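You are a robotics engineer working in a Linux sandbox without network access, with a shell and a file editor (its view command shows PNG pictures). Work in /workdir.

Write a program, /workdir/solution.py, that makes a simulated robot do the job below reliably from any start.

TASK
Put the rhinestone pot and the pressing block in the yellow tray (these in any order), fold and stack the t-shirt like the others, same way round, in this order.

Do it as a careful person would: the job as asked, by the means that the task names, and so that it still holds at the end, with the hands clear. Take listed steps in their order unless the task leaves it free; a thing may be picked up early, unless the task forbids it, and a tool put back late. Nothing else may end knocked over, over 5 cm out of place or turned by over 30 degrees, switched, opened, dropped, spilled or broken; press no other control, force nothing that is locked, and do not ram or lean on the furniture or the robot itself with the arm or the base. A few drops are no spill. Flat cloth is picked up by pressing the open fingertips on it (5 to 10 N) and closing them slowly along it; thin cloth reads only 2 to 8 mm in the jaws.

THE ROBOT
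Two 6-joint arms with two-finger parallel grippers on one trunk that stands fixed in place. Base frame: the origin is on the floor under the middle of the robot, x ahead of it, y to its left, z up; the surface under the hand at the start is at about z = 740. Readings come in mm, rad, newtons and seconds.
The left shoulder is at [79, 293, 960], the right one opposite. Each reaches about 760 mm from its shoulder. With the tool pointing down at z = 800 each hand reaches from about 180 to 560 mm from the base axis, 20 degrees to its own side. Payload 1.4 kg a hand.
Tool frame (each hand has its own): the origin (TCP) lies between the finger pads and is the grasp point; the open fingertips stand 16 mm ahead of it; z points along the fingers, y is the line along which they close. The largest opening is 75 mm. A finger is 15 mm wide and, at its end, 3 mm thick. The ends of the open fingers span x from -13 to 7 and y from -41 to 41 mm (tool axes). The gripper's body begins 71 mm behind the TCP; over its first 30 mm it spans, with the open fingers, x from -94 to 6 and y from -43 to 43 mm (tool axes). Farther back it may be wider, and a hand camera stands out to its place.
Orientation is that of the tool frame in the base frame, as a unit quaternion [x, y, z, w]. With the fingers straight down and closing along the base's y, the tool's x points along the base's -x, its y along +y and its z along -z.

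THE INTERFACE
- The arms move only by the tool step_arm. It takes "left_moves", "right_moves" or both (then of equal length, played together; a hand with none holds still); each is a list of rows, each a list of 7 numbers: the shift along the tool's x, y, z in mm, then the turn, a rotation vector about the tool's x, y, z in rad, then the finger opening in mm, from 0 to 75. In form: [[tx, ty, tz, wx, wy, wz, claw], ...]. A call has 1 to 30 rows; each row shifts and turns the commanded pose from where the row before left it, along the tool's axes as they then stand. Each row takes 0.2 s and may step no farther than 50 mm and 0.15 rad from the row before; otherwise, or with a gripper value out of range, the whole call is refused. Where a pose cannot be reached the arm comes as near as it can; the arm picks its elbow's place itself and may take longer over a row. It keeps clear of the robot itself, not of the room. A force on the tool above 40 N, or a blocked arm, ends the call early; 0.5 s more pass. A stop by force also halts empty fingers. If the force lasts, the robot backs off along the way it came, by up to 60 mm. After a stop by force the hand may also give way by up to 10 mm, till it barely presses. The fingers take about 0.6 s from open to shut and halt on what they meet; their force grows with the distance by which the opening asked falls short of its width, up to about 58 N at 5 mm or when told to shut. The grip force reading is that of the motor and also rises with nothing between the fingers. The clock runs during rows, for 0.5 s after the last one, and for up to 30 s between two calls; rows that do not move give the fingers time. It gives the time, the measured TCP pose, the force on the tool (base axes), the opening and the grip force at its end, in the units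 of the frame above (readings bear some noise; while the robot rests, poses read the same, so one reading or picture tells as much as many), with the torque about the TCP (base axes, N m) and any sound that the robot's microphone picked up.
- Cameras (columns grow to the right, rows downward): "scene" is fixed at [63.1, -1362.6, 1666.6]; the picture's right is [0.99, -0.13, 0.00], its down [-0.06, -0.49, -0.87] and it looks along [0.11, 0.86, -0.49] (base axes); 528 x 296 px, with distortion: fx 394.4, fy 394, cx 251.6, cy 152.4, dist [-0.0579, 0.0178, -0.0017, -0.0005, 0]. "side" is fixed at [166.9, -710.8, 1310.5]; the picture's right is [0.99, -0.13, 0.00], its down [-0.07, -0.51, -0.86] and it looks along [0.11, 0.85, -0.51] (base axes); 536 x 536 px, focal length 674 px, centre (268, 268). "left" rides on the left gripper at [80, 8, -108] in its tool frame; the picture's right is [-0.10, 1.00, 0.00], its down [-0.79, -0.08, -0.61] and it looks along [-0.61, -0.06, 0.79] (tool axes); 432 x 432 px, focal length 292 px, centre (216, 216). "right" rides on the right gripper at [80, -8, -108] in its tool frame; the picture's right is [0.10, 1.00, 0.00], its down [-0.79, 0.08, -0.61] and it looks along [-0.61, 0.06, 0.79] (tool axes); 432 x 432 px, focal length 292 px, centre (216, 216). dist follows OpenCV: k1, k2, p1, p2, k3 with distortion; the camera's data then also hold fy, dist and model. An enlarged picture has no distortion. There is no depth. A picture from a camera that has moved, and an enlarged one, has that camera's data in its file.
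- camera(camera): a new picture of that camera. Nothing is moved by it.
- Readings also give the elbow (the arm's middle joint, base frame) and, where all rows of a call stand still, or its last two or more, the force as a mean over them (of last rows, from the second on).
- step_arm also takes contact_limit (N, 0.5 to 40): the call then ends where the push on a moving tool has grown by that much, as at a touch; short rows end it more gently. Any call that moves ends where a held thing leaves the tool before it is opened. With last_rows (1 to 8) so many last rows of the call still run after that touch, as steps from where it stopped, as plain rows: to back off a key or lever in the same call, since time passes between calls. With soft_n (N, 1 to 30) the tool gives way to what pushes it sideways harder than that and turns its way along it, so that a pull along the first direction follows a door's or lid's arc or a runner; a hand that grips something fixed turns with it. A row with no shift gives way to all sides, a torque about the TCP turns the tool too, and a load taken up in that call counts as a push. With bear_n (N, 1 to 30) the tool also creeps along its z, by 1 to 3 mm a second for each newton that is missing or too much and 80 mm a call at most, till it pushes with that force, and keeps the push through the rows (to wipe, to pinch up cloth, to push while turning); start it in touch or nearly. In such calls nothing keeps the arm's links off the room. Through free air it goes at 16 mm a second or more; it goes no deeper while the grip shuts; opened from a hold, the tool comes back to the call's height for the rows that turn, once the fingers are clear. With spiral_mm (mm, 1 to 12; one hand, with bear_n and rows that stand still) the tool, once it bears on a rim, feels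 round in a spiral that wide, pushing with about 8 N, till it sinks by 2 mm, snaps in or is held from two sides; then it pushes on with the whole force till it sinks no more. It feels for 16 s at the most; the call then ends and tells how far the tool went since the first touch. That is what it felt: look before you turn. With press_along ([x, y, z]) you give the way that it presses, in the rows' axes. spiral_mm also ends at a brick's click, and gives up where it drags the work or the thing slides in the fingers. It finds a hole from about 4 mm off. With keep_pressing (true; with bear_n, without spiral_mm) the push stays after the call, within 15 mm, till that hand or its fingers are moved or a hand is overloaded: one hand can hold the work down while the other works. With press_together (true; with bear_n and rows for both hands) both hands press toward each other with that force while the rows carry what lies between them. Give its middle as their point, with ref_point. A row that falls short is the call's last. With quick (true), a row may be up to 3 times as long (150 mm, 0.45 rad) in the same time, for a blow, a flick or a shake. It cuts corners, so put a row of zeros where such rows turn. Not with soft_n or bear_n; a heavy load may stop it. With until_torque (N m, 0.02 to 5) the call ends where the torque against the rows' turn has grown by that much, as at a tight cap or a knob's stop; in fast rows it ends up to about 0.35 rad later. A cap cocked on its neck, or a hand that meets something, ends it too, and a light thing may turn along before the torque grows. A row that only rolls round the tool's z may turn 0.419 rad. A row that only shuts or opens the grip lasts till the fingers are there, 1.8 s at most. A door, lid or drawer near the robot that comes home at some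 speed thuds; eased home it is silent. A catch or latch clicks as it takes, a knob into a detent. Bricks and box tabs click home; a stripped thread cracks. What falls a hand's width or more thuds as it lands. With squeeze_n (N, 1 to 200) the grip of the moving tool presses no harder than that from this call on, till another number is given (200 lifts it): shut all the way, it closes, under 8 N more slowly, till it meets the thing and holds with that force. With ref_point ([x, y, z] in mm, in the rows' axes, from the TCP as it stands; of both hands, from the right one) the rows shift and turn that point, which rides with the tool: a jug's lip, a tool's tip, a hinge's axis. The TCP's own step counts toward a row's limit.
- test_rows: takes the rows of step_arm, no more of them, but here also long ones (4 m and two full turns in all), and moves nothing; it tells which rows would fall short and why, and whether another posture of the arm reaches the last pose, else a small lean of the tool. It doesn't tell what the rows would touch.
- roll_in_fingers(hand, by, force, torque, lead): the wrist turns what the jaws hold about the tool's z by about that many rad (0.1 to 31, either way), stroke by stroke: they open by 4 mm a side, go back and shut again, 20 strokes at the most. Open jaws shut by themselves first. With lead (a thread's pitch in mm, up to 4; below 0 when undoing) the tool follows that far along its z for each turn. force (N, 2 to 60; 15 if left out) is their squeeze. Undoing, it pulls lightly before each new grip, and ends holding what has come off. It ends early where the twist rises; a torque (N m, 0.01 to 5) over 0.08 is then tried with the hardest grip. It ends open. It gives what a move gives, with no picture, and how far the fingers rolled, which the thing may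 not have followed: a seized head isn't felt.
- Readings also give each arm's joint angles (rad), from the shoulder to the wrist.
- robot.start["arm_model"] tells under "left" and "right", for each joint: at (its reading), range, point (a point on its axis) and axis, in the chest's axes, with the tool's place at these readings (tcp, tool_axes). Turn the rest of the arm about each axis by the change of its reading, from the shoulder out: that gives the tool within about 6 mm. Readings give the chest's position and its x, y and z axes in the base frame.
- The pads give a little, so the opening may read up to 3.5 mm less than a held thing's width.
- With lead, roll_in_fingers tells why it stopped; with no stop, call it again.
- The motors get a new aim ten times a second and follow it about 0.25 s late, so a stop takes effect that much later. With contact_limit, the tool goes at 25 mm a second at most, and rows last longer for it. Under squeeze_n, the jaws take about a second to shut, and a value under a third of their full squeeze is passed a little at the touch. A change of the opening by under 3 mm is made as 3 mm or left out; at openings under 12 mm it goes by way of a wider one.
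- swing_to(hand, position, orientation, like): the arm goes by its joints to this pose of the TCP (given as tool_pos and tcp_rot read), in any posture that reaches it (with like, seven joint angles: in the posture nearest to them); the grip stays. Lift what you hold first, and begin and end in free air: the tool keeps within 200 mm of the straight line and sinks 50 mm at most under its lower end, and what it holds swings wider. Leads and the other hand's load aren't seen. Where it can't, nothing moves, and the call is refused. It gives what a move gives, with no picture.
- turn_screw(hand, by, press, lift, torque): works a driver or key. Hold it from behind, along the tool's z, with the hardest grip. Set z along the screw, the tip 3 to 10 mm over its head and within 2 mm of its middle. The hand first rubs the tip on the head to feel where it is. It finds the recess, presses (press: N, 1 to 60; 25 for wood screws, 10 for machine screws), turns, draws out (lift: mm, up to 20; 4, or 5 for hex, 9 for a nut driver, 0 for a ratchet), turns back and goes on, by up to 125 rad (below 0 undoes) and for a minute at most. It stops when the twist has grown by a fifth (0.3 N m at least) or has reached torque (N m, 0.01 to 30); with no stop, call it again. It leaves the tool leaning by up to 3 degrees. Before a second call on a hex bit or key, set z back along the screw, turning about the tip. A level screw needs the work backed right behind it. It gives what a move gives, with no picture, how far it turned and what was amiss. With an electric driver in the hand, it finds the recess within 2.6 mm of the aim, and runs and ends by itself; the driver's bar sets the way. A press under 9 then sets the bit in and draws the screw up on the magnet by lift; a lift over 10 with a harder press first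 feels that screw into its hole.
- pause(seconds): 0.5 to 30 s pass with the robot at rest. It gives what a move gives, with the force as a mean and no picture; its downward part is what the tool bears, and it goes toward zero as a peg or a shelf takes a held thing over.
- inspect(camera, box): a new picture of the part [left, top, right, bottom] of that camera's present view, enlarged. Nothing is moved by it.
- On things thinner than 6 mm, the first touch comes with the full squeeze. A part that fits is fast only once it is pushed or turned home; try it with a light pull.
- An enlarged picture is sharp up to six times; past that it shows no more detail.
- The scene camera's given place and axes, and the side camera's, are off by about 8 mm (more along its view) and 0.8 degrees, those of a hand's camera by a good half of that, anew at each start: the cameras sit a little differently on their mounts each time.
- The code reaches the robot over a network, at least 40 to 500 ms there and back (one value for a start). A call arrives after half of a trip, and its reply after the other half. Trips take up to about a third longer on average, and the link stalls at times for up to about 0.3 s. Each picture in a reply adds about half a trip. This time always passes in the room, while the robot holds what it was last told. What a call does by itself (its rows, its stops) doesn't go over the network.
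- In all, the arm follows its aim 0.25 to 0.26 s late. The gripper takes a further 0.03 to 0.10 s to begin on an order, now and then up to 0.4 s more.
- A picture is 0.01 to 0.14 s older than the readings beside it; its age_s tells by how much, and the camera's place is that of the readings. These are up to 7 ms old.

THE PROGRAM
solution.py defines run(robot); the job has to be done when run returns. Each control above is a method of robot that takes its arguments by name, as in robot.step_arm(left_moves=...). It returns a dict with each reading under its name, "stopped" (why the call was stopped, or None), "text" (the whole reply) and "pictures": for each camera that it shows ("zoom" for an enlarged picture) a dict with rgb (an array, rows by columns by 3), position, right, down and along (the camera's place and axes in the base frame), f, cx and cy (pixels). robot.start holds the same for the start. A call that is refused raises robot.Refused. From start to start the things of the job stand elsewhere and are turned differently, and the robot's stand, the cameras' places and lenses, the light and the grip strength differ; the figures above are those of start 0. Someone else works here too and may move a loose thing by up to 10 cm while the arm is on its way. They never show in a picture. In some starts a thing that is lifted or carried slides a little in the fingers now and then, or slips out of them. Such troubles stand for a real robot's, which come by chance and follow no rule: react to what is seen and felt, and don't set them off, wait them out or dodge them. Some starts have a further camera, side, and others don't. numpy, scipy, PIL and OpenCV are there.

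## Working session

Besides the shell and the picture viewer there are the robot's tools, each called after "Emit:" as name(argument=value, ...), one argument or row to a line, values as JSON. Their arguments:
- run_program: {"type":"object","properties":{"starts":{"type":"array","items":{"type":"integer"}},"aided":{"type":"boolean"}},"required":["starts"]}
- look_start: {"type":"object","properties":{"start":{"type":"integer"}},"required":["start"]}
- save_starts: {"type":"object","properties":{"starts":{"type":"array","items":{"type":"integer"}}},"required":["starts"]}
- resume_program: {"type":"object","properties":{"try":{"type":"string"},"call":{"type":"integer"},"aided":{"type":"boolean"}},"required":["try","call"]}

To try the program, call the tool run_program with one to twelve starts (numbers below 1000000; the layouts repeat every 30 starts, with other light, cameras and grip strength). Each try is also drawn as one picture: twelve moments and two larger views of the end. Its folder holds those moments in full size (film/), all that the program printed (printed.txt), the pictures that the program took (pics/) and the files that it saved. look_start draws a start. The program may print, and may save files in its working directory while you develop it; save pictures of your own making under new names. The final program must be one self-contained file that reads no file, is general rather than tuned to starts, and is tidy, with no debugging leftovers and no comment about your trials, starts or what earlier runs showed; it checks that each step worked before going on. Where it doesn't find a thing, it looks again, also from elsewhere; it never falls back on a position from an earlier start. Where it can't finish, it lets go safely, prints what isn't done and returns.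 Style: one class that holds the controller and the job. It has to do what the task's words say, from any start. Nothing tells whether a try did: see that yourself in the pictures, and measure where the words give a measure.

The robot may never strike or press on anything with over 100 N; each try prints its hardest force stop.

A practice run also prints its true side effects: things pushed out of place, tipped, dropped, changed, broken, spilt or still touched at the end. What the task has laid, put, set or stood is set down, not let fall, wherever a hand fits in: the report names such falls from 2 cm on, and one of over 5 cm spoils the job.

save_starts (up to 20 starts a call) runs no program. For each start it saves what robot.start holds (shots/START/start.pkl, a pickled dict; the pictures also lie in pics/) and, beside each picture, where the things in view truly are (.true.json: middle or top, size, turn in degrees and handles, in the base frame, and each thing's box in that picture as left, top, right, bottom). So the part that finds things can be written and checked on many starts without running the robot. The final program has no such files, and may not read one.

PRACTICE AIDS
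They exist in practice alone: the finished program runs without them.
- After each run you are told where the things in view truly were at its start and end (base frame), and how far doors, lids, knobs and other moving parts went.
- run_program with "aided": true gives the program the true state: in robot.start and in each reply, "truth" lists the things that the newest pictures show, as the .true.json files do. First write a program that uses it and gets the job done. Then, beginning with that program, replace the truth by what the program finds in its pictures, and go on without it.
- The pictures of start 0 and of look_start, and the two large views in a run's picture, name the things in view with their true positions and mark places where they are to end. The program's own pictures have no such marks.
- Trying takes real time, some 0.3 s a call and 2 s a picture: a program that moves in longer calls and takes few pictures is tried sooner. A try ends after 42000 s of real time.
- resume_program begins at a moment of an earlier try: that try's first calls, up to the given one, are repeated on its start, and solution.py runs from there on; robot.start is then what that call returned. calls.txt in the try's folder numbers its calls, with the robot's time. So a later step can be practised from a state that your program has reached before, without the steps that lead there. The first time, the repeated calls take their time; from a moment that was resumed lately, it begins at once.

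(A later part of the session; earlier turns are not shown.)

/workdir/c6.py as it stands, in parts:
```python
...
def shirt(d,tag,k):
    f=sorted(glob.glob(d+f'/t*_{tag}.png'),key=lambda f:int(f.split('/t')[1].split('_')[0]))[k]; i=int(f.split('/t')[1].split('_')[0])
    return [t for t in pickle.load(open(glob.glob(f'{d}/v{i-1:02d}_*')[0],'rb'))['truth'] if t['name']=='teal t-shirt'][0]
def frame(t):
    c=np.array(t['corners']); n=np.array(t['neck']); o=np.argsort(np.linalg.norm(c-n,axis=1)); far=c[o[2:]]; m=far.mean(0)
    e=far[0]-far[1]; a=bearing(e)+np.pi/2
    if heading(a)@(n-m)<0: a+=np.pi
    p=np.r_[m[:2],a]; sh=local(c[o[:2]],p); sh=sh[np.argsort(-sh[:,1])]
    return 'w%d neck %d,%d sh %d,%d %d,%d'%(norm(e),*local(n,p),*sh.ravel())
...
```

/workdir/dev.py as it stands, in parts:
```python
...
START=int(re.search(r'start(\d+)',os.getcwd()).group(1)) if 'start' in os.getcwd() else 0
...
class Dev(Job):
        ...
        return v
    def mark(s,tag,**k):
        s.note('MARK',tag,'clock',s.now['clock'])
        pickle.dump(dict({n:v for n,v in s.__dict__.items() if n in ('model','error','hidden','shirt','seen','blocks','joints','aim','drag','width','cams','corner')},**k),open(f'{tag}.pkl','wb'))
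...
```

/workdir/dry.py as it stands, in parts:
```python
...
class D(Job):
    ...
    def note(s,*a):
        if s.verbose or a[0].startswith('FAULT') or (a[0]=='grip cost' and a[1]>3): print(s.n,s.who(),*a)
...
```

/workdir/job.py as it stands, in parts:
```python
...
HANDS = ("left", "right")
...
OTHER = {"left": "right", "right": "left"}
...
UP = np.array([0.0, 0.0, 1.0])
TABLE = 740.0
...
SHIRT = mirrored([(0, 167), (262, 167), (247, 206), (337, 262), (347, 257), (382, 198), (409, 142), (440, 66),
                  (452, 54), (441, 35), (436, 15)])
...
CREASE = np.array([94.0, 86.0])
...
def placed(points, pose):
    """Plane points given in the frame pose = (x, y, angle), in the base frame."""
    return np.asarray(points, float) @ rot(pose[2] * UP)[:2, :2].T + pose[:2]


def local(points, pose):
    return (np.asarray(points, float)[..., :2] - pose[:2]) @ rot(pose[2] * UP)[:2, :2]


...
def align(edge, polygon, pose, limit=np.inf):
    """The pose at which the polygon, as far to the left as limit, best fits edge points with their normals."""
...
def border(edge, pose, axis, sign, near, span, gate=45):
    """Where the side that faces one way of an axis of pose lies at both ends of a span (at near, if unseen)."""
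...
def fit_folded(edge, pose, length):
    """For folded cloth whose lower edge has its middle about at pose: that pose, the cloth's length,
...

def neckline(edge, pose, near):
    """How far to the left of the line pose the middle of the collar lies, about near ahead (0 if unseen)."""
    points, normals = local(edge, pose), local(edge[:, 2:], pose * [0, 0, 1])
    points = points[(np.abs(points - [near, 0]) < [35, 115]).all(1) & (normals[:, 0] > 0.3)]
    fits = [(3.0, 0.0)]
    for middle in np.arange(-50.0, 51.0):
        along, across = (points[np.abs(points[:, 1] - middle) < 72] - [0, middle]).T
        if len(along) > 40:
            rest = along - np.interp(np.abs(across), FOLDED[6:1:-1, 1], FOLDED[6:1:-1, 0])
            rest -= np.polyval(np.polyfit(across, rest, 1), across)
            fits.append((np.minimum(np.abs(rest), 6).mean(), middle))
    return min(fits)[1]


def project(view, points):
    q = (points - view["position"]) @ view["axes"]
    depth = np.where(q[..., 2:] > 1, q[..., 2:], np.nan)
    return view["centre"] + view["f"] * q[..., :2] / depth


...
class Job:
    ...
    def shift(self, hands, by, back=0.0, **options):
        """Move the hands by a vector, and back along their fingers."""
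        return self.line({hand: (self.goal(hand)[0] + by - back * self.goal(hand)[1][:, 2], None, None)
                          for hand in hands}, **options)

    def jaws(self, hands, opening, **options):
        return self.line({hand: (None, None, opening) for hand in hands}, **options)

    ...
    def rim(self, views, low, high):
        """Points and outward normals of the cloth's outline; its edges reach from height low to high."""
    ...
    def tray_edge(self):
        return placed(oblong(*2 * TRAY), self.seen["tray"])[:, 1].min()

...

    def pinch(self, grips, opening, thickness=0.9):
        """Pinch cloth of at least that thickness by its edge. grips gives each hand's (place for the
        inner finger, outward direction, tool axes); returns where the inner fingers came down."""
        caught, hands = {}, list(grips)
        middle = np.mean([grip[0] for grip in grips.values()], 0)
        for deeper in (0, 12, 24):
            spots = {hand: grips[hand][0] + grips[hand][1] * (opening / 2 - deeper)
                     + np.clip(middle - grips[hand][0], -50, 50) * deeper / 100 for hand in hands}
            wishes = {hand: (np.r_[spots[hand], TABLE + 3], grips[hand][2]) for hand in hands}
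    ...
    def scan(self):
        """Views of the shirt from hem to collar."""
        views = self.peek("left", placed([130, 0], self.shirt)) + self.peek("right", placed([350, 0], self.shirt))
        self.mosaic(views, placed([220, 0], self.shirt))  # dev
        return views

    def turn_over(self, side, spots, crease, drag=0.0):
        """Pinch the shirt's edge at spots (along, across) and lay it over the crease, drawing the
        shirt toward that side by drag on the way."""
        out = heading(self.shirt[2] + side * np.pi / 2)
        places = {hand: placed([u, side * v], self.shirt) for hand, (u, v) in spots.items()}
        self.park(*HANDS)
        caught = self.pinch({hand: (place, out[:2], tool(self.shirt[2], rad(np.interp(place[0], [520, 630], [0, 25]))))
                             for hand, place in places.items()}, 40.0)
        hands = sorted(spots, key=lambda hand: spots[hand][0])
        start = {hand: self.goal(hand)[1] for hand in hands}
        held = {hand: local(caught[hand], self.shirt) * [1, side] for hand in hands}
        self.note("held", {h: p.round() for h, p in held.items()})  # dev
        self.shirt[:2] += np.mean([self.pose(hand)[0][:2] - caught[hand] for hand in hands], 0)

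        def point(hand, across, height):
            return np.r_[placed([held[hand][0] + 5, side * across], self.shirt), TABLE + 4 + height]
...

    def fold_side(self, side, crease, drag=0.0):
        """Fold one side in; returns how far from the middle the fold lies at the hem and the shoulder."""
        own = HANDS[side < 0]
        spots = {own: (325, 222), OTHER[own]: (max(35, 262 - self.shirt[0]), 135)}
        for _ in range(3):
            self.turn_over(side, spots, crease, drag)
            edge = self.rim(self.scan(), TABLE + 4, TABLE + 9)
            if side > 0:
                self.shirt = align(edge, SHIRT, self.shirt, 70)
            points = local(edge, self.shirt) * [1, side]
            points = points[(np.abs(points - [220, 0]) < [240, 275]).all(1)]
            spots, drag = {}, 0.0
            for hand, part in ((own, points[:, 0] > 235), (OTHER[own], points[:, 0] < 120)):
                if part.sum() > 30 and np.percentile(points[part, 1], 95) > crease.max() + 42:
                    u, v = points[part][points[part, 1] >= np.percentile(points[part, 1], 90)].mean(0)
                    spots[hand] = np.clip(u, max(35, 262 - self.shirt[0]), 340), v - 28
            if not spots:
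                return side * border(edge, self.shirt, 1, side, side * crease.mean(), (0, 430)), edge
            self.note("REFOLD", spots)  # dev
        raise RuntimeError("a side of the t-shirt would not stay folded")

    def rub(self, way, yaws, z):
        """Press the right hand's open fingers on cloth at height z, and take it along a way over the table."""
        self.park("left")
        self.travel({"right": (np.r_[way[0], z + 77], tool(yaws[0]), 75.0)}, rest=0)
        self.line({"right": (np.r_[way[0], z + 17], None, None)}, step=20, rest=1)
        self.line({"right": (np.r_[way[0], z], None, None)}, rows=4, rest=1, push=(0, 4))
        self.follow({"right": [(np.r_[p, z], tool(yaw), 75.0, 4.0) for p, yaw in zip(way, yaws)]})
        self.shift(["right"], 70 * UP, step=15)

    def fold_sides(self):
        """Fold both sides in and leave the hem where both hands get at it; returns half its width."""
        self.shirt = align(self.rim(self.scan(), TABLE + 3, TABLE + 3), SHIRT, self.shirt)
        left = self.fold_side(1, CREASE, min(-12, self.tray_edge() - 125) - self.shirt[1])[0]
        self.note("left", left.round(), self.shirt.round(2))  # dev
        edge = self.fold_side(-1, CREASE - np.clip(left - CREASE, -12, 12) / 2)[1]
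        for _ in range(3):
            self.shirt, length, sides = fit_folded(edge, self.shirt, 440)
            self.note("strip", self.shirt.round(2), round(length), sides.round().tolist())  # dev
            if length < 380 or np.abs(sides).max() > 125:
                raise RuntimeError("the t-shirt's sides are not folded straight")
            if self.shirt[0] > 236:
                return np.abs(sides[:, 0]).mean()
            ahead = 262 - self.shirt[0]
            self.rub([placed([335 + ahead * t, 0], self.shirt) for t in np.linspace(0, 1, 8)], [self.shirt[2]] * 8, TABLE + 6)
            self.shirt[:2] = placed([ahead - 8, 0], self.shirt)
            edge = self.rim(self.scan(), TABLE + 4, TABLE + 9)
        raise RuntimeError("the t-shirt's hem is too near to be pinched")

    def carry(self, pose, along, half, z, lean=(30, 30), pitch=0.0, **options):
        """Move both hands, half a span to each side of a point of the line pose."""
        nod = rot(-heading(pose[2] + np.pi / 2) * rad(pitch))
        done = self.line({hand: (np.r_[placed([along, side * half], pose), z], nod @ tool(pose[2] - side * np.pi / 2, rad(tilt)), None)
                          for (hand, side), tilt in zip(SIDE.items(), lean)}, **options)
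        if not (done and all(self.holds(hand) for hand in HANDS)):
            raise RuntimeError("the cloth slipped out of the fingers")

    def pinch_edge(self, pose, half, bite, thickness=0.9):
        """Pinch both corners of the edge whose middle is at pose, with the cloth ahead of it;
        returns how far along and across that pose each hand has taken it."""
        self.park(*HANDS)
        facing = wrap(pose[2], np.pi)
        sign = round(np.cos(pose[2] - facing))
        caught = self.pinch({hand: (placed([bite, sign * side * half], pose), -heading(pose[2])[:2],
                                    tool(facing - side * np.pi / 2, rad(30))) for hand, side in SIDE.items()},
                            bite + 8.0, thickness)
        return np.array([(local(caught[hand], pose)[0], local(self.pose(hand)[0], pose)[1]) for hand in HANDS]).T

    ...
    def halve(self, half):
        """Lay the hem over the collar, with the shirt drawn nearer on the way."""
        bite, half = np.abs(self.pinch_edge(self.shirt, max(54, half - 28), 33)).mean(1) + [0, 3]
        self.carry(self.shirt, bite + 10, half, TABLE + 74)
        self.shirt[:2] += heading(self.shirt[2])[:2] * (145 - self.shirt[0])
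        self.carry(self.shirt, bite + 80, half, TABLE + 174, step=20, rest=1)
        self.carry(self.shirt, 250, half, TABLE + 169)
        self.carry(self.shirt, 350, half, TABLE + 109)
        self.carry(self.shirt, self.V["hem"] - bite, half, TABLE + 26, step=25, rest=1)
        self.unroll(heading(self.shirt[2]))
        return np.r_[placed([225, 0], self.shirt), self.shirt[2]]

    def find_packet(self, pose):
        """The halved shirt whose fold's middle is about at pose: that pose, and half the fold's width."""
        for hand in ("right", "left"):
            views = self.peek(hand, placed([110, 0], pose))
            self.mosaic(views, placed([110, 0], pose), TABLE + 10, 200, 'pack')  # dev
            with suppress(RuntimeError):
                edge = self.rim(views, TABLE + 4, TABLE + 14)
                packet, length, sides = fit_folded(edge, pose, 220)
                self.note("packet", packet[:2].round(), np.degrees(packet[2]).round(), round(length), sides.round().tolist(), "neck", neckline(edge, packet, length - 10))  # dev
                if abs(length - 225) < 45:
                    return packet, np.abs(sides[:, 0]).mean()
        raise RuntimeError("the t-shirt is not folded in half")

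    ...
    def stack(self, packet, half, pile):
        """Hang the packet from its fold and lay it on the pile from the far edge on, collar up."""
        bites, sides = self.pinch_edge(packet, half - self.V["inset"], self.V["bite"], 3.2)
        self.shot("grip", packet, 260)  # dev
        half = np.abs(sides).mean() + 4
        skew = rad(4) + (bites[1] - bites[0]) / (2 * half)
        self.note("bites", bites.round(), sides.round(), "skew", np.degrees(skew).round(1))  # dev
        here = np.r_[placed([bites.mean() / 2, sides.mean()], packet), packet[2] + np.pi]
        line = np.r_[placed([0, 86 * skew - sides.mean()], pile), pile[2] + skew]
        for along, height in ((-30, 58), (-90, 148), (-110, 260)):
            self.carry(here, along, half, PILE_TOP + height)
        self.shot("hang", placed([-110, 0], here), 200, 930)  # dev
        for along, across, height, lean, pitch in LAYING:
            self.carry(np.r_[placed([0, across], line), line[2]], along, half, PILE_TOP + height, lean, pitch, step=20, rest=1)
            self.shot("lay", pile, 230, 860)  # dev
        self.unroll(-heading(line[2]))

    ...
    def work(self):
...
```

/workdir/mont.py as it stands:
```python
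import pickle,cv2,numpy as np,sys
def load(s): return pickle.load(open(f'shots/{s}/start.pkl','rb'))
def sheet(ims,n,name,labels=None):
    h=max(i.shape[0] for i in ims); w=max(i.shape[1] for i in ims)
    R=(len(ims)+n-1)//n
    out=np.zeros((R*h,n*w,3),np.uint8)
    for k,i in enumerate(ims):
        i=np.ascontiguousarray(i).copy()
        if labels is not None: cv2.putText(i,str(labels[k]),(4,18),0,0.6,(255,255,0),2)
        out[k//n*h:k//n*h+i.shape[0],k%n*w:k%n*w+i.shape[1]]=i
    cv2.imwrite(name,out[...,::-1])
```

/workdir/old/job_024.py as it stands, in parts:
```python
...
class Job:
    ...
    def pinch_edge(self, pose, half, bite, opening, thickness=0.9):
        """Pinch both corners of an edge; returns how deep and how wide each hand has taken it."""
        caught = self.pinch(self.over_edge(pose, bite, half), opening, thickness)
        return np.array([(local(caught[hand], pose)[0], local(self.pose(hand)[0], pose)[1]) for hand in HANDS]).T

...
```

View /workdir/v.png

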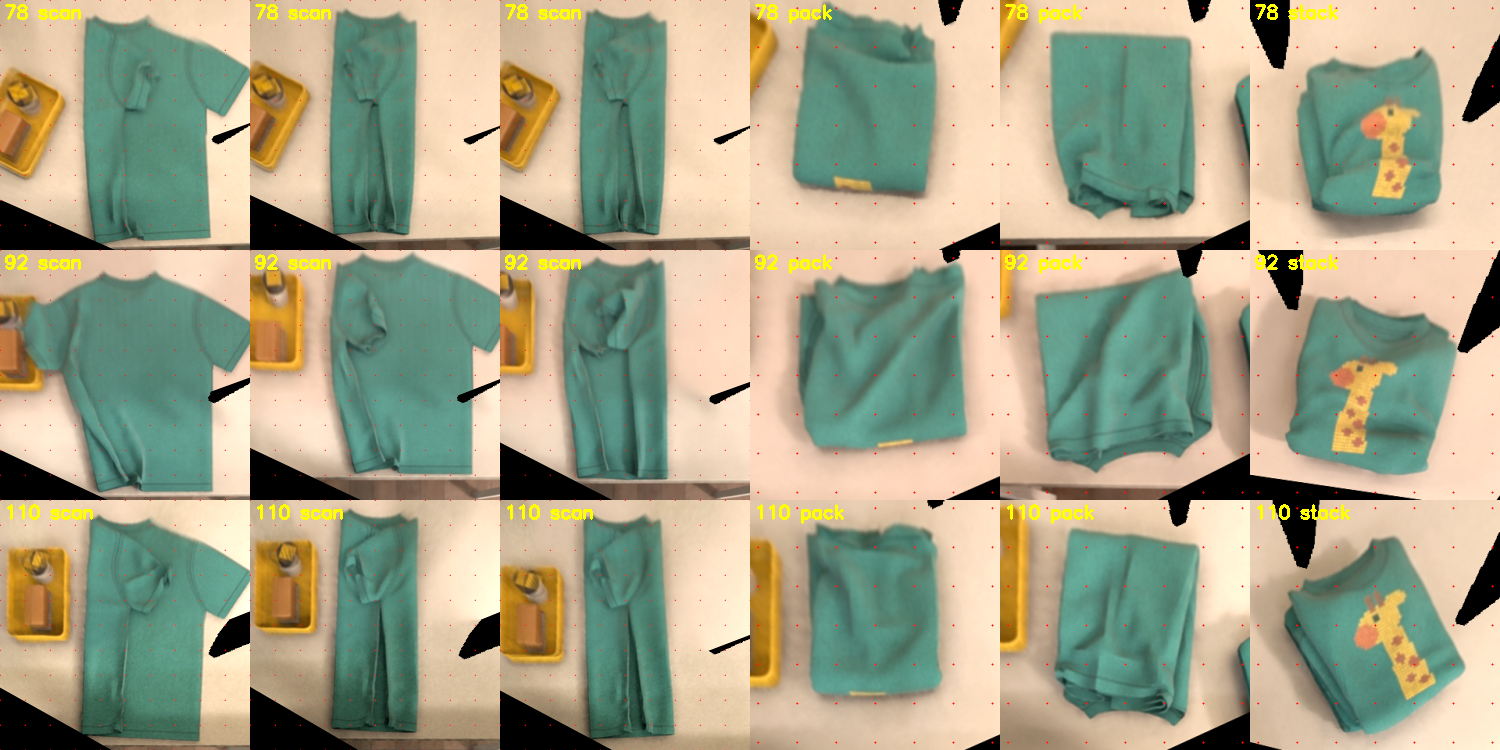

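```bash
cd /workdir && cp job.py old/job_025.py && python - <<'E'
import re
s=open('job.py').read()
def rep(a,b,n=1):
    global s
    assert s.count(a)==n,(a,s.count(a))
    s=s.replace(a,b)
# drop neckline
i=s.index('def neckline'); j=s.index('def project')
s=s[:i]+s[j:]
rep(', "neck", neckline(edge, packet, length - 10))  # dev',')  # dev')
rep('''                             for hand, place in places.items()}, 40.0)''','''                             for hand, place in places.items()}, 40.0, 1.35)''')
rep('''    def pinch(self, grips, opening, thickness=0.9):''','''    def pinch(self, grips, opening, thickness):''')
rep('''    def pinch_edge(self, pose, half, bite, thickness=0.9):''','''    def pinch_edge(self, pose, half, bite, opening, thickness):''')
rep('''                            bite + 8.0, thickness)''','''                            opening, thickness)''')
rep('''self.pinch_edge(self.shirt, max(54, half - 28), 33)''','''self.pinch_edge(self.shirt, max(54, half - 28), 33, 41.0, 1.35)''')
rep('''self.pinch_edge(packet, half - self.V["inset"], self.V["bite"], 3.2)''','''self.pinch_edge(packet, half - 23, self.V["bite"], self.V["opening"], 3.2)''')
rep('''self.V["hem"] - bite''','''443 - bite''')
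i=s.index('    def fold_side(self'); j=s.index('    def rub(')
s=s[:i]+'''    def fold_side(self, side, crease, drag=0.0):
        """Fold one side in; returns how far from the middle the fold lies at the hem and the shoulder."""
        own, nearest = HANDS[side < 0], max(35, 262 - self.shirt[0])
        self.turn_over(side, {own: (325, 222), OTHER[own]: (nearest, 135)}, crease, drag)
        for tries_left in range(3, -1, -1):
            edge = self.rim(self.scan(), TABLE + 4, TABLE + 9)
            if side > 0:
                self.shirt = align(edge, SHIRT, self.shirt, 70)
            points = local(edge, self.shirt) * [1, side]
            points = points[(np.abs(points - [220, 0]) < [240, 275]).all(1)]
            spots = {}
            for hand, part in ((own, points[:, 0] > 235), (OTHER[own], points[:, 0] < 120)):
                if part.sum() > 30 and np.percentile(points[part, 1], 95) > crease.max() + 42:
                    u, v = points[part][points[part, 1] >= np.percentile(points[part, 1], 90)].mean(0)
                    spots[hand] = np.clip(u, nearest, 340), v - 28
            if not spots:
                return side * border(edge, self.shirt, 1, side, side * crease.mean(), (0, 430)), edge
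            self.note("REFOLD", spots)  # dev
            beyond = max(placed([u, side * (v + 52)], self.shirt)[1] for u, v in spots.values()) - self.tray_edge()
            if tries_left and beyond > 0:
                self.draw([260, -105], [0, -beyond - 30], TABLE + 2)
            elif tries_left:
                self.turn_over(side, spots, crease)
        raise RuntimeError("a side of the t-shirt would not stay folded")

'''+s[j:]
i=s.index('    def fold_sides(self'); j=s.index('    def carry(')
s=s[:i]+'''    def draw(self, spot, by, z=TABLE + 6):
        """Draw the shirt over the table by a spot on it; the spot and the way are in the shirt's frame."""
        self.rub([placed(spot + np.multiply(by, t), self.shirt) for t in np.linspace(0, 1, 8)], [self.shirt[2]] * 8, z)
        self.shirt[:2] = placed(np.multiply(by, 0.87), self.shirt)

    def fold_sides(self):
        """Fold both sides in and leave the hem where both hands get at it; returns half its width."""
        self.shirt = align(self.rim(self.scan(), TABLE + 3, TABLE + 3), SHIRT, self.shirt)
        middle = min(-12, self.tray_edge() - 125)
        left = self.fold_side(1, CREASE, middle - self.shirt[1])[0]
        self.note("left", left.round(), self.shirt.round(2))  # dev
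        if self.shirt[1] < middle - 45:
            self.draw([220, 35], [0, middle - self.shirt[1]])
            self.shirt = align(self.rim(self.scan(), TABLE + 4, TABLE + 9), SHIRT, self.shirt, 70)
        edge = self.fold_side(-1, CREASE - np.clip(left - CREASE, -12, 12) / 2)[1]
        for _ in range(3):
            self.shirt, length, sides = fit_folded(edge, self.shirt, 440)
            self.note("strip", self.shirt.round(2), round(length), sides.round().tolist())  # dev
            if length < 380 or np.abs(sides).max() > 125:
                raise RuntimeError("the t-shirt's sides are not folded straight")
            if self.shirt[0] > 236:
                return np.abs(sides[:, 0]).mean()
            self.draw([335, 0], [262 - self.shirt[0], 0])
            edge = self.rim(self.scan(), TABLE + 4, TABLE + 9)
        raise RuntimeError("the t-shirt's hem is too near to be pinched")

'''+s[j:]
open('job.py','w').write(s)
E
grep -h "^   left \[" runs/02[345]_*/log.txt | awk '{print}' | cut -c1-70 | head -40; grep -h -E "pinch [lr]" runs/025_*/log.txt | wc -l; cat dry.py | head -60
```

```text
   left [85. 70.] [2.0063e+02 9.7600e+00 3.0000e-02]
   left [78. 76.] [ 2.3378e+02  1.7580e+01 -3.0000e-02]
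   left [82. 74.] [ 1.9601e+02 -3.1100e+00  7.0000e-02]
   left [85. 67.] [1.9604e+02 1.2400e+00 2.0000e-02]
   left [71. 82.] [ 2.4928e+02  1.2760e+01 -3.0000e-02]
   left [78. 74.] [ 2.4192e+02  2.2010e+01 -5.0000e-02]
   left [70. 71.] [ 2.5576e+02  2.1060e+01 -1.0000e-02]
   left [77. 66.] [206.81  19.5   -0.  ]
   left [66. 72.] [2.9564e+02 6.8200e+00 4.0000e-02]
   left [83. 73.] [1.9139e+02 9.1100e+00 3.0000e-02]
   left [87. 66.] [ 2.4666e+02 -1.0180e+01  4.0000e-02]
   left [70. 80.] [ 2.5908e+02  1.5430e+01 -5.0000e-02]
   left [76. 83.] [287.63   8.99   0.  ]
   left [83. 70.] [ 2.382e+02  1.690e+01 -5.000e-02]
   left [76. 80.] [255.92   9.74  -0.  ]
   left [93. 57.] [ 2.0005e+02 -1.7900e+00  5.0000e-02]
   left [77. 53.] [2.0049e+02 8.9400e+00 4.0000e-02]
   left [86. 65.] [ 1.9655e+02  2.2050e+01 -4.0000e-02]
   left [83. 67.] [2.0754e+02 1.4070e+01 1.0000e-02]
   left [68. 61.] [ 3.0505e+02  1.6200e+01 -1.0000e-02]
   left [84. 70.] [1.9113e+02 8.8500e+00 3.0000e-02]
   left [ 59. 111.] [ 2.7729e+02  7.1000e+00 -1.0000e-02]
   left [73. 82.] [288.65   8.37  -0.  ]
   left [69. 67.] [ 2.9012e+02 -2.7300e+00  4.0000e-02]
   left [71. 89.] [ 2.9139e+02  7.4000e+00 -2.0000e-02]
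   left [80. 75.] [ 2.392e+02  1.794e+01 -5.000e-02]
   left [70. 80.] [ 2.6268e+02  1.6800e+01 -1.0000e-02]
   left [70. 65.] [ 1.9879e+02  1.9450e+01 -4.0000e-02]
   left [85. 64.] [1.933e+02 1.118e+01 3.000e-02]
   left [82. 64.] [ 2.0095e+02  1.1340e+01 -1.0000e-02]
   left [79. 70.] [206.05  15.58  -0.  ]
   left [70. 75.] [3.0641e+02 9.9800e+00 3.0000e-02]
   left [76. 80.] [187.32  17.99  -0.  ]
   left [ 80. 128.] [276.77  -1.35   0.  ]
   left [71. 77.] [2.9508e+02 1.1860e+01 2.0000e-02]
   left [68. 88.] [283.25   4.96  -0.  ]
500
import sys,pickle,json,glob,numpy as np,time
from job import *
from mont import load
np.set_printoptions(suppress=True,linewidth=200)
PILES=pickle.load(open('piles.pkl','rb'))
def ypr(R):
    z=R[:,2]; return np.degrees([np.arctan2(-R[0,1],R[1,1]),np.arctan2(z[0],-z[2]),np.arctan2(z[1],-z[2])]).round().astype(int)
class Rob:
    Refused=KeyError
    def __init__(s,n): s.start=load(n)
import job
job.neckline=lambda *a:COL
COL=float(__import__('os').environ.get('COL',20))
def edges(poly,pose):
    p,n=outline_points(poly); return np.c_[placed(p,pose),placed(n,pose*[0,0,1])]
class D(Job):
    V=dict(hem=448,inset=22,bite=44,taut=5,tol=-1,over=5,z=8,push=4.); verbose=False; truth=[]
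    def where(s,T): pass
    def __init__(s,n):
        super().__init__(Rob(n)); T={}
        for f in glob.glob(f'shots/{n}/pics/*.true.json'):
            for t in json.load(open(f))['things']:
                if 'centre' in t: T[t['name']]=t
        c=T['teal t-shirt']['centre']; s.true=dict(shirt=np.array([c[0]-231,c[1],0.]))
        for k,name,d in (('tray','yellow tray',(275,338)),('pot','rhinestone pot',(100,400)),('block','pressing block',(100,260))):
            t=T.get(name); s.true[k]=np.r_[t['centre'][:2],wrap(rad(t['yaw']+90*(k=='tray')),np.pi)] if t else np.r_[s.true['shirt'][:2]+d,0]
        p=PILES.get(n,(460,-500,0)); s.true['pile']=np.r_[p[:2],rad(p[2])]; s.poly=SHIRT; s.cur=None; s.n=n
    def who(s):
        import inspect
        return [f.function for f in inspect.stack(0)[2:8] if f.function not in('follow','line','travel','send','shift','jaws','note','carry')][0]
    def note(s,*a):
        if s.verbose or a[0].startswith('FAULT') or (a[0]=='grip cost' and a[1]>3): print(s.n,s.who(),*a)
    def shot(s,*a): pass
    def mosaic(s,*a): pass
    def mark(s,*a,**k): pass
    def survey(s):
        s.shirt=s.true['shirt'].copy(); x,y=s.shirt[:2]+CORNER
        s.blocks["back wall"] = np.array([x + 500, y, 0]), (500, 3000), 3000
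        s.blocks["side wall"] = np.array([x, y + 500, 0]), (3000, 500), 3000
    def look(s,h): return h
    def match(s,v,name,near=None,radius=0): return s.true['pile' if name=='stack' else name].copy(),0.9*bool(v)
    def carries(s,n): return True
    def holds(s,h): return True
    def move_to_tray(s,name):
        super().move_to_tray(name); s.true[name]=np.r_[s.slot(name,0)[:2],s.true['tray'][2]]
    def rim(s,v,lo,hi):
        if hi>TABLE+25: return edges(FOLDED,s.true['pile'])
        if lo>PILE_TOP: return edges(FOLDED,s.true['pile'])
        if s.cur is not None: return edges(mirrored([(0,90),(212,90)]),s.cur)
        return edges(s.poly,s.shirt)
    def turn_over(s,side,*a):
        super().turn_over(side,*a); s.poly=np.c_[s.poly[:,0],np.clip(s.poly[:,1],-90 if side<0 else -999,90)]
        if side<0: s.poly=mirrored([(0,84),(440,90)]); s.shirt[0]-=18
    def halve(s,h): s.cur=super().halve(h); return s.cur
    def spin(s,*a): s.cur=super().spin(*a); return s.cur
    def shove(s,*a):
        s.true['pile']=super().shove(*a); s.verbose and print(s.n,'pile',a[0][:2].round(),np.degrees(a[0][2]).round(),'->',s.true['pile'][:2].round(),np.degrees(s.true['pile'][2]).round()) 
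        return s.true['pile']
    def unroll(s,w):
        s.verbose and print(s.n,'release',[(s.pose(h)[0].round().tolist(),ypr(s.pose(h)[1]).tolist()) for h in HANDS]); super().unroll(w)
```

```bash
cd /workdir && python - <<'E'
s=open('dev.py').read()
s=s.replace("    def mark(s,tag,**k):","""    dropped=False
    def line(s,t,**k):
        if s.V.get('slip') and not s.dropped and k=={'rows':2} and inspect.stack(0)[1].function=='turn_over':
            s.dropped=True; s.note('TEST: letting the sleeve go'); s.jaws(['left'],40.,rest=2); s.shift(['left'],20*UP); s.jaws(['left'],0.,rest=2)
        return super().line(t,**k)
    def mark(s,tag,**k):""")
open('dev.py','w').write(s)
s=open('dry.py').read()
s=s.replace("V=dict(hem=448,","V=dict(opening=60.,hem=448,")
open('dry.py','w').write(s)
E
cat > t.py <<'E'
STARTS=[122,123,140,78,115,116,118,119,126,127,129,133]
def run(robot):
    k=STARTS.index(START)
    Dev.V=dict(bite=44,opening=60.,slip=k<3)
    d=Dev(robot); d.note(Dev.V)
    try: d.work()
    except Exception: d.note(traceback.format_exc()); print('CRASH')
E
cat job.py dev.py t.py > solution.py && python -m pyflakes job.py 2>/dev/null; python dry.py 2 3 20 2>&1 | tail
```

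```text
2 shove JUMP right 0.43
3 turn_over FAULT 11 [array([267.,  53., 764.]), array([542., -42., 782.])]
```

Emit:
run_program(
  starts=[122,123,140,78,115,116,118,119,126,127,129,133],
  aided=true,
)

```text
start 122: the program ran to its end; ended at 558 s after 273 calls; force stops 0; side effects: none; picture: runs/026_start122/film.png
truly, at the start (base frame, mm): rhinestone pot middle [457.0, 309.0, 756.0], turned -174.0 degrees; yellow tray top [587.0, 218.0, 744.0], turned -90.0 degrees; pressing block middle [384.0, 151.0, 753.0], turned 147.0 degrees; teal t-shirt middle [543.0, -120.0, 742.0], its own corners (two of the hem, then the upper outer ends) [[312.0, -287.0, 742.0], [312.0, 46.0, 742.0], [658.0, 132.0, 743.0], [658.0, -372.0, 743.0]], the middle of its top edge [746.0, -120.0, 742.0], 100% lying open; yellow tray middle [587.0, 218.0, 752.0], turned -90.0 degrees
truly, at the end (base frame, mm): rhinestone pot middle [630.0, 224.0, 760.0], turned -173.0 degrees; yellow tray top [587.0, 218.0, 744.0], turned -90.0 degrees; pressing block middle [560.0, 212.0, 757.0], turned 180.0 degrees; teal t-shirt middle [489.0, -517.0, 794.0], its own corners (two of the hem, then the upper outer ends) [[584.0, -476.0, 786.0], [555.0, -588.0, 791.0], [547.0, -520.0, 792.0], [542.0, -556.0, 792.0]], the middle of its top edge [610.0, -519.0, 778.0], 30% lying open; folded teal t-shirt middle [489.0, -524.0, 771.0], turned -100.0 degrees; folded teal t-shirt middle [497.0, -530.0, 750.0], turned -99.0 degrees; yellow tray middle [587.0, 218.0, 752.0], turned -90.0 degrees

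start 123: the program ran to its end; ended at 550 s after 244 calls; force stops 0; side effects: none; picture: runs/026_start123/film.png
truly, at the start (base frame, mm): rhinestone pot middle [350.0, 287.0, 756.0], turned -122.0 degrees; yellow tray top [487.0, 318.0, 744.0], turned -90.0 degrees; pressing block middle [293.0, 425.0, 753.0], turned -49.0 degrees; teal t-shirt middle [443.0, -20.0, 742.0], its own corners (two of the hem, then the upper outer ends) [[212.0, -187.0, 742.0], [212.0, 146.0, 742.0], [558.0, 232.0, 743.0], [558.0, -272.0, 743.0]], the middle of its top edge [646.0, -20.0, 742.0], 100% lying open; yellow tray middle [487.0, 318.0, 752.0], turned -90.0 degrees
truly, at the end (base frame, mm): rhinestone pot middle [535.0, 318.0, 760.0], turned -120.0 degrees; yellow tray top [487.0, 318.0, 744.0], turned -90.0 degrees; pressing block middle [455.0, 320.0, 757.0], turned 0.0 degrees; teal t-shirt middle [505.0, -399.0, 794.0], its own corners (two of the hem, then the upper outer ends) [[609.0, -332.0, 784.0], [571.0, -454.0, 789.0], [573.0, -424.0, 791.0], [552.0, -442.0, 800.0]], the middle of its top edge [628.0, -392.0, 783.0], 31% lying open; yellow tray middle [487.0, 318.0, 752.0], turned -90.0 degrees; folded teal t-shirt middle [510.0, -412.0, 771.0], turned -98.0 degrees; folded teal t-shirt middle [521.0, -415.0, 750.0], turned -98.0 degrees

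start 140: the program ran to its end; ended at 667 s after 299 calls; force stops 0; side effects: none; picture: runs/026_start140/film.png
truly, at the start (base frame, mm): rhinestone pot middle [283.0, 136.0, 756.0], turned 86.0 degrees; yellow tray top [487.0, 168.0, 744.0], turned -90.0 degrees; pressing block middle [257.0, 46.0, 753.0], turned -79.0 degrees; teal t-shirt middle [443.0, -170.0, 742.0], its own corners (two of the hem, then the upper outer ends) [[212.0, -337.0, 742.0], [212.0, -4.0, 742.0], [558.0, 82.0, 743.0], [558.0, -422.0, 743.0]], the middle of its top edge [646.0, -170.0, 742.0], 100% lying open; yellow tray middle [487.0, 168.0, 752.0], turned -90.0 degrees
truly, at the end (base frame, mm): rhinestone pot middle [529.0, 169.0, 760.0], turned 26.0 degrees; yellow tray top [487.0, 168.0, 744.0], turned -90.0 degrees; pressing block middle [453.0, 170.0, 757.0], turned -1.0 degrees; teal t-shirt middle [369.0, -538.0, 794.0], its own corners (two of the hem, then the upper outer ends) [[401.0, -398.0, 753.0], [464.0, -519.0, 789.0], [380.0, -503.0, 797.0], [459.0, -536.0, 797.0]], the middle of its top edge [467.0, -489.0, 783.0], 28% lying open; folded teal t-shirt middle [379.0, -539.0, 771.0], turned -62.0 degrees; folded teal t-shirt middle [385.0, -536.0, 750.0], turned -60.0 degrees; yellow tray middle [487.0, 168.0, 752.0], turned -90.0 degrees

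start 78: the program ran to its end; ended at 471 s after 219 calls; force stops 0; side effects: none; picture: runs/026_start78/film.png
truly, at the start (base frame, mm): rhinestone pot middle [348.0, 248.0, 756.0], turned 24.0 degrees; yellow tray top [535.0, 196.0, 744.0], turned -119.0 degrees; pressing block middle [374.0, 100.0, 753.0], turned -93.0 degrees; teal t-shirt middle [543.0, -170.0, 742.0], its own corners (two of the hem, then the upper outer ends) [[312.0, -337.0, 742.0], [312.0, -4.0, 742.0], [658.0, 82.0, 743.0], [658.0, -422.0, 743.0]], the middle of its top edge [746.0, -170.0, 742.0], 100% lying open; yellow tray middle [535.0, 196.0, 752.0], turned -119.0 degrees
truly, at the end (base frame, mm): rhinestone pot middle [577.0, 177.0, 760.0], turned 29.0 degrees; yellow tray top [535.0, 196.0, 744.0], turned -119.0 degrees; pressing block middle [514.0, 212.0, 757.0], turned -29.0 degrees; teal t-shirt middle [458.0, -556.0, 796.0], its own corners (two of the hem, then the upper outer ends) [[555.0, -495.0, 785.0], [536.0, -604.0, 783.0], [519.0, -510.0, 808.0], [509.0, -608.0, 812.0]], the middle of its top edge [562.0, -568.0, 783.0], 26% lying open; folded teal t-shirt middle [459.0, -551.0, 771.0], turned -91.0 degrees; folded teal t-shirt middle [470.0, -553.0, 750.0], turned -92.0 degrees; yellow tray middle [535.0, 196.0, 752.0], turned -119.0 degrees

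start 115: the program ran to its end; ended at 430 s after 215 calls; force stops 0; side effects: none; picture: runs/026_start115/film.png
truly, at the start (base frame, mm): rhinestone pot middle [448.0, 155.0, 756.0], turned 12.0 degrees; yellow tray top [587.0, 168.0, 744.0], turned -90.0 degrees; pressing block middle [350.0, 262.0, 753.0], turned -175.0 degrees; teal t-shirt middle [543.0, -170.0, 742.0], its own corners (two of the hem, then the upper outer ends) [[312.0, -337.0, 742.0], [312.0, -4.0, 742.0], [658.0, 82.0, 743.0], [658.0, -422.0, 743.0]], the middle of its top edge [746.0, -170.0, 742.0], 100% lying open; yellow tray middle [587.0, 168.0, 752.0], turned -90.0 degrees
truly, at the end (base frame, mm): rhinestone pot middle [633.0, 170.0, 760.0], turned 10.0 degrees; yellow tray top [587.0, 168.0, 744.0], turned -90.0 degrees; pressing block middle [562.0, 170.0, 757.0], turned -179.0 degrees; teal t-shirt middle [450.0, -513.0, 793.0], its own corners (two of the hem, then the upper outer ends) [[547.0, -461.0, 786.0], [561.0, -553.0, 786.0], [497.0, -453.0, 803.0], [496.0, -571.0, 793.0]], the middle of its top edge [557.0, -560.0, 790.0], 28% lying open; folded teal t-shirt middle [462.0, -513.0, 771.0], turned -93.0 degrees; folded teal t-shirt middle [472.0, -516.0, 750.0], turned -93.0 degrees; yellow tray middle [587.0, 168.0, 752.0], turned -90.0 degrees

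start 116: the program ran to its end; ended at 488 s after 213 calls; force stops 0; side effects: none; picture: runs/026_start116/film.png
truly, at the start (base frame, mm): rhinestone pot middle [394.0, 427.0, 756.0], turned 132.0 degrees; yellow tray top [537.0, 318.0, 744.0], turned -90.0 degrees; pressing block middle [300.0, 198.0, 753.0], turned -113.0 degrees; teal t-shirt middle [493.0, -20.0, 742.0], its own corners (two of the hem, then the upper outer ends) [[262.0, -187.0, 742.0], [262.0, 146.0, 742.0], [608.0, 232.0, 743.0], [608.0, -272.0, 743.0]], the middle of its top edge [696.0, -20.0, 742.0], 100% lying open; yellow tray middle [537.0, 318.0, 752.0], turned -90.0 degrees
truly, at the end (base frame, mm): rhinestone pot middle [589.0, 321.0, 760.0], turned 132.0 degrees; yellow tray top [537.0, 318.0, 744.0], turned -90.0 degrees; pressing block middle [504.0, 322.0, 757.0], turned 179.0 degrees; teal t-shirt middle [393.0, -422.0, 794.0], its own corners (two of the hem, then the upper outer ends) [[483.0, -371.0, 787.0], [500.0, -465.0, 788.0], [436.0, -362.0, 799.0], [426.0, -464.0, 791.0]], the middle of its top edge [504.0, -396.0, 783.0], 27% lying open; folded teal t-shirt middle [400.0, -424.0, 771.0], turned -82.0 degrees; folded teal t-shirt middle [414.0, -417.0, 750.0], turned -83.0 degrees; yellow tray middle [537.0, 318.0, 752.0], turned -90.0 degrees

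start 118: the program ran to its end; ended at 453 s after 217 calls; force stops 0; side effects: none; picture: runs/026_start118/film.png
truly, at the start (base frame, mm): rhinestone pot middle [365.0, 118.0, 756.0], turned 109.0 degrees; yellow tray top [537.0, 168.0, 744.0], turned -90.0 degrees; pressing block middle [445.0, 55.0, 753.0], turned -81.0 degrees; teal t-shirt middle [493.0, -170.0, 742.0], its own corners (two of the hem, then the upper outer ends) [[262.0, -337.0, 742.0], [262.0, -4.0, 742.0], [608.0, 82.0, 743.0], [608.0, -422.0, 743.0]], the middle of its top edge [696.0, -170.0, 742.0], 100% lying open; yellow tray middle [537.0, 168.0, 752.0], turned -90.0 degrees; folded teal t-shirt middle [423.0, -517.0, 771.0], turned -90.0 degrees; folded teal t-shirt middle [434.0, -526.0, 750.0], turned -93.0 degrees
truly, at the end (base frame, mm): rhinestone pot middle [584.0, 169.0, 760.0], turned 108.0 degrees; yellow tray top [537.0, 168.0, 744.0], turned -90.0 degrees; pressing block middle [509.0, 166.0, 757.0], turned 0.0 degrees; teal t-shirt middle [405.0, -516.0, 794.0], its own corners (two of the hem, then the upper outer ends) [[497.0, -454.0, 786.0], [503.0, -578.0, 794.0], [473.0, -507.0, 790.0], [433.0, -541.0, 788.0]], the middle of its top edge [515.0, -529.0, 783.0], 28% lying open; folded teal t-shirt middle [422.0, -518.0, 771.0], turned -93.0 degrees; folded teal t-shirt middle [432.0, -518.0, 750.0], turned -92.0 degrees; yellow tray middle [537.0, 168.0, 752.0], turned -90.0 degrees

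start 119: the program ran to its end; ended at 486 s after 230 calls; force stops 0; side effects: none; picture: runs/026_start119/film.png
truly, at the start (base frame, mm): rhinestone pot middle [546.0, 283.0, 756.0], turned -20.0 degrees; yellow tray top [587.0, 168.0, 744.0], turned -90.0 degrees; pressing block middle [375.0, 134.0, 753.0], turned -12.0 degrees; teal t-shirt middle [543.0, -170.0, 742.0], its own corners (two of the hem, then the upper outer ends) [[312.0, -337.0, 742.0], [312.0, -4.0, 742.0], [658.0, 82.0, 743.0], [658.0, -422.0, 743.0]], the middle of its top edge [746.0, -170.0, 742.0], 100% lying open; yellow tray middle [587.0, 168.0, 752.0], turned -90.0 degrees
truly, at the end (base frame, mm): rhinestone pot middle [637.0, 171.0, 760.0], turned -17.0 degrees; yellow tray top [587.0, 168.0, 744.0], turned -90.0 degrees; pressing block middle [559.0, 164.0, 757.0], turned -1.0 degrees; teal t-shirt middle [427.0, -535.0, 795.0], its own corners (two of the hem, then the upper outer ends) [[522.0, -476.0, 797.0], [533.0, -580.0, 786.0], [469.0, -474.0, 803.0], [446.0, -582.0, 791.0]], the middle of its top edge [537.0, -533.0, 784.0], 26% lying open; folded teal t-shirt middle [451.0, -542.0, 771.0], turned -90.0 degrees; folded teal t-shirt middle [463.0, -541.0, 750.0], turned -90.0 degrees; yellow tray middle [587.0, 168.0, 752.0], turned -90.0 degrees

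start 126: the program ran to its end; ended at 505 s after 214 calls; force stops 0; side effects: none; picture: runs/026_start126/film.png
truly, at the start (base frame, mm): rhinestone pot middle [507.0, 419.0, 756.0], turned -152.0 degrees; yellow tray top [587.0, 268.0, 744.0], turned -90.0 degrees; pressing block middle [425.0, 195.0, 753.0], turned -82.0 degrees; teal t-shirt middle [543.0, -70.0, 742.0], its own corners (two of the hem, then the upper outer ends) [[312.0, -237.0, 742.0], [312.0, 96.0, 742.0], [658.0, 182.0, 743.0], [658.0, -322.0, 743.0]], the middle of its top edge [746.0, -70.0, 742.0], 100% lying open; yellow tray middle [587.0, 268.0, 752.0], turned -90.0 degrees
truly, at the end (base frame, mm): rhinestone pot middle [635.0, 273.0, 760.0], turned -153.0 degrees; yellow tray top [587.0, 268.0, 744.0], turned -90.0 degrees; pressing block middle [562.0, 269.0, 757.0], turned -2.0 degrees; teal t-shirt middle [441.0, -460.0, 794.0], its own corners (two of the hem, then the upper outer ends) [[517.0, -391.0, 791.0], [540.0, -500.0, 791.0], [508.0, -426.0, 791.0], [492.0, -482.0, 791.0]], the middle of its top edge [555.0, -447.0, 783.0], 29% lying open; folded teal t-shirt middle [457.0, -464.0, 771.0], turned -81.0 degrees; folded teal t-shirt middle [470.0, -453.0, 750.0], turned -81.0 degrees; yellow tray middle [587.0, 268.0, 752.0], turned -90.0 degrees

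start 127: the program ran to its end; ended at 519 s after 235 calls; force stops 1, the hardest at 40 N; side effects: none; picture: runs/026_start127/film.png
truly, at the start (base frame, mm): rhinestone pot middle [365.0, 263.0, 756.0], turned 100.0 degrees; yellow tray top [587.0, 168.0, 744.0], turned -90.0 degrees; pressing block middle [417.0, 172.0, 753.0], turned 12.0 degrees; teal t-shirt middle [543.0, -170.0, 742.0], its own corners (two of the hem, then the upper outer ends) [[312.0, -337.0, 742.0], [312.0, -4.0, 742.0], [658.0, 82.0, 743.0], [658.0, -422.0, 743.0]], the middle of its top edge [746.0, -170.0, 742.0], 100% lying open; yellow tray middle [587.0, 168.0, 752.0], turned -90.0 degrees
truly, at the end (base frame, mm): rhinestone pot middle [637.0, 172.0, 760.0], turned 100.0 degrees; yellow tray top [587.0, 168.0, 744.0], turned -90.0 degrees; pressing block middle [560.0, 167.0, 757.0], turned -1.0 degrees; teal t-shirt middle [464.0, -573.0, 794.0], its own corners (two of the hem, then the upper outer ends) [[526.0, -485.0, 786.0], [579.0, -602.0, 793.0], [493.0, -514.0, 804.0], [526.0, -595.0, 790.0]], the middle of its top edge [577.0, -560.0, 783.0], 28% lying open; folded teal t-shirt middle [481.0, -574.0, 771.0], turned -71.0 degrees; folded teal t-shirt middle [491.0, -569.0, 750.0], turned -70.0 degrees; yellow tray middle [587.0, 168.0, 752.0], turned -90.0 degrees

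start 129: the program ran to its end; ended at 556 s after 232 calls; force stops 0; side effects: none; picture: runs/026_start129/film.png
truly, at the start (base frame, mm): rhinestone pot middle [311.0, 150.0, 756.0], turned -5.0 degrees; yellow tray top [537.0, 218.0, 744.0], turned -90.0 degrees; pressing block middle [297.0, 248.0, 753.0], turned -101.0 degrees; teal t-shirt middle [493.0, -120.0, 742.0], its own corners (two of the hem, then the upper outer ends) [[262.0, -287.0, 742.0], [262.0, 46.0, 742.0], [608.0, 132.0, 743.0], [608.0, -372.0, 743.0]], the middle of its top edge [696.0, -120.0, 742.0], 100% lying open; yellow tray middle [537.0, 218.0, 752.0], turned -90.0 degrees
truly, at the end (base frame, mm): rhinestone pot middle [586.0, 221.0, 760.0], turned -3.0 degrees; yellow tray top [537.0, 218.0, 744.0], turned -90.0 degrees; pressing block middle [507.0, 222.0, 757.0], turned -179.0 degrees; teal t-shirt middle [383.0, -487.0, 795.0], its own corners (two of the hem, then the upper outer ends) [[465.0, -432.0, 785.0], [468.0, -545.0, 791.0], [451.0, -442.0, 794.0], [455.0, -512.0, 786.0]], the middle of its top edge [501.0, -482.0, 783.0], 28% lying open; folded teal t-shirt middle [401.0, -487.0, 771.0], turned -89.0 degrees; folded teal t-shirt middle [414.0, -487.0, 750.0], turned -89.0 degrees; yellow tray middle [537.0, 218.0, 752.0], turned -90.0 degrees

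start 133: the program ran to its end; ended at 492 s after 220 calls; force stops 0; side effects: none; picture: runs/026_start133/film.png
truly, at the start (base frame, mm): rhinestone pot middle [338.0, 358.0, 756.0], turned -160.0 degrees; yellow tray top [537.0, 268.0, 744.0], turned -90.0 degrees; pressing block middle [410.0, 357.0, 753.0], turned 80.0 degrees; teal t-shirt middle [493.0, -70.0, 742.0], its own corners (two of the hem, then the upper outer ends) [[262.0, -237.0, 742.0], [262.0, 96.0, 742.0], [608.0, 182.0, 743.0], [608.0, -322.0, 743.0]], the middle of its top edge [696.0, -70.0, 742.0], 100% lying open; yellow tray middle [537.0, 268.0, 752.0], turned -90.0 degrees
truly, at the end (base frame, mm): rhinestone pot middle [577.0, 271.0, 760.0], turned -159.0 degrees; yellow tray top [537.0, 268.0, 744.0], turned -90.0 degrees; pressing block middle [505.0, 270.0, 757.0], turned 0.0 degrees; teal t-shirt middle [483.0, -435.0, 795.0], its own corners (two of the hem, then the upper outer ends) [[589.0, -405.0, 785.0], [564.0, -505.0, 787.0], [541.0, -408.0, 795.0], [516.0, -484.0, 795.0]], the middle of its top edge [593.0, -455.0, 783.0], 26% lying open; folded teal t-shirt middle [498.0, -445.0, 771.0], turned -102.0 degrees; folded teal t-shirt middle [507.0, -452.0, 750.0], turned -102.0 degrees; yellow tray middle [537.0, 268.0, 752.0], turned -90.0 degrees
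```

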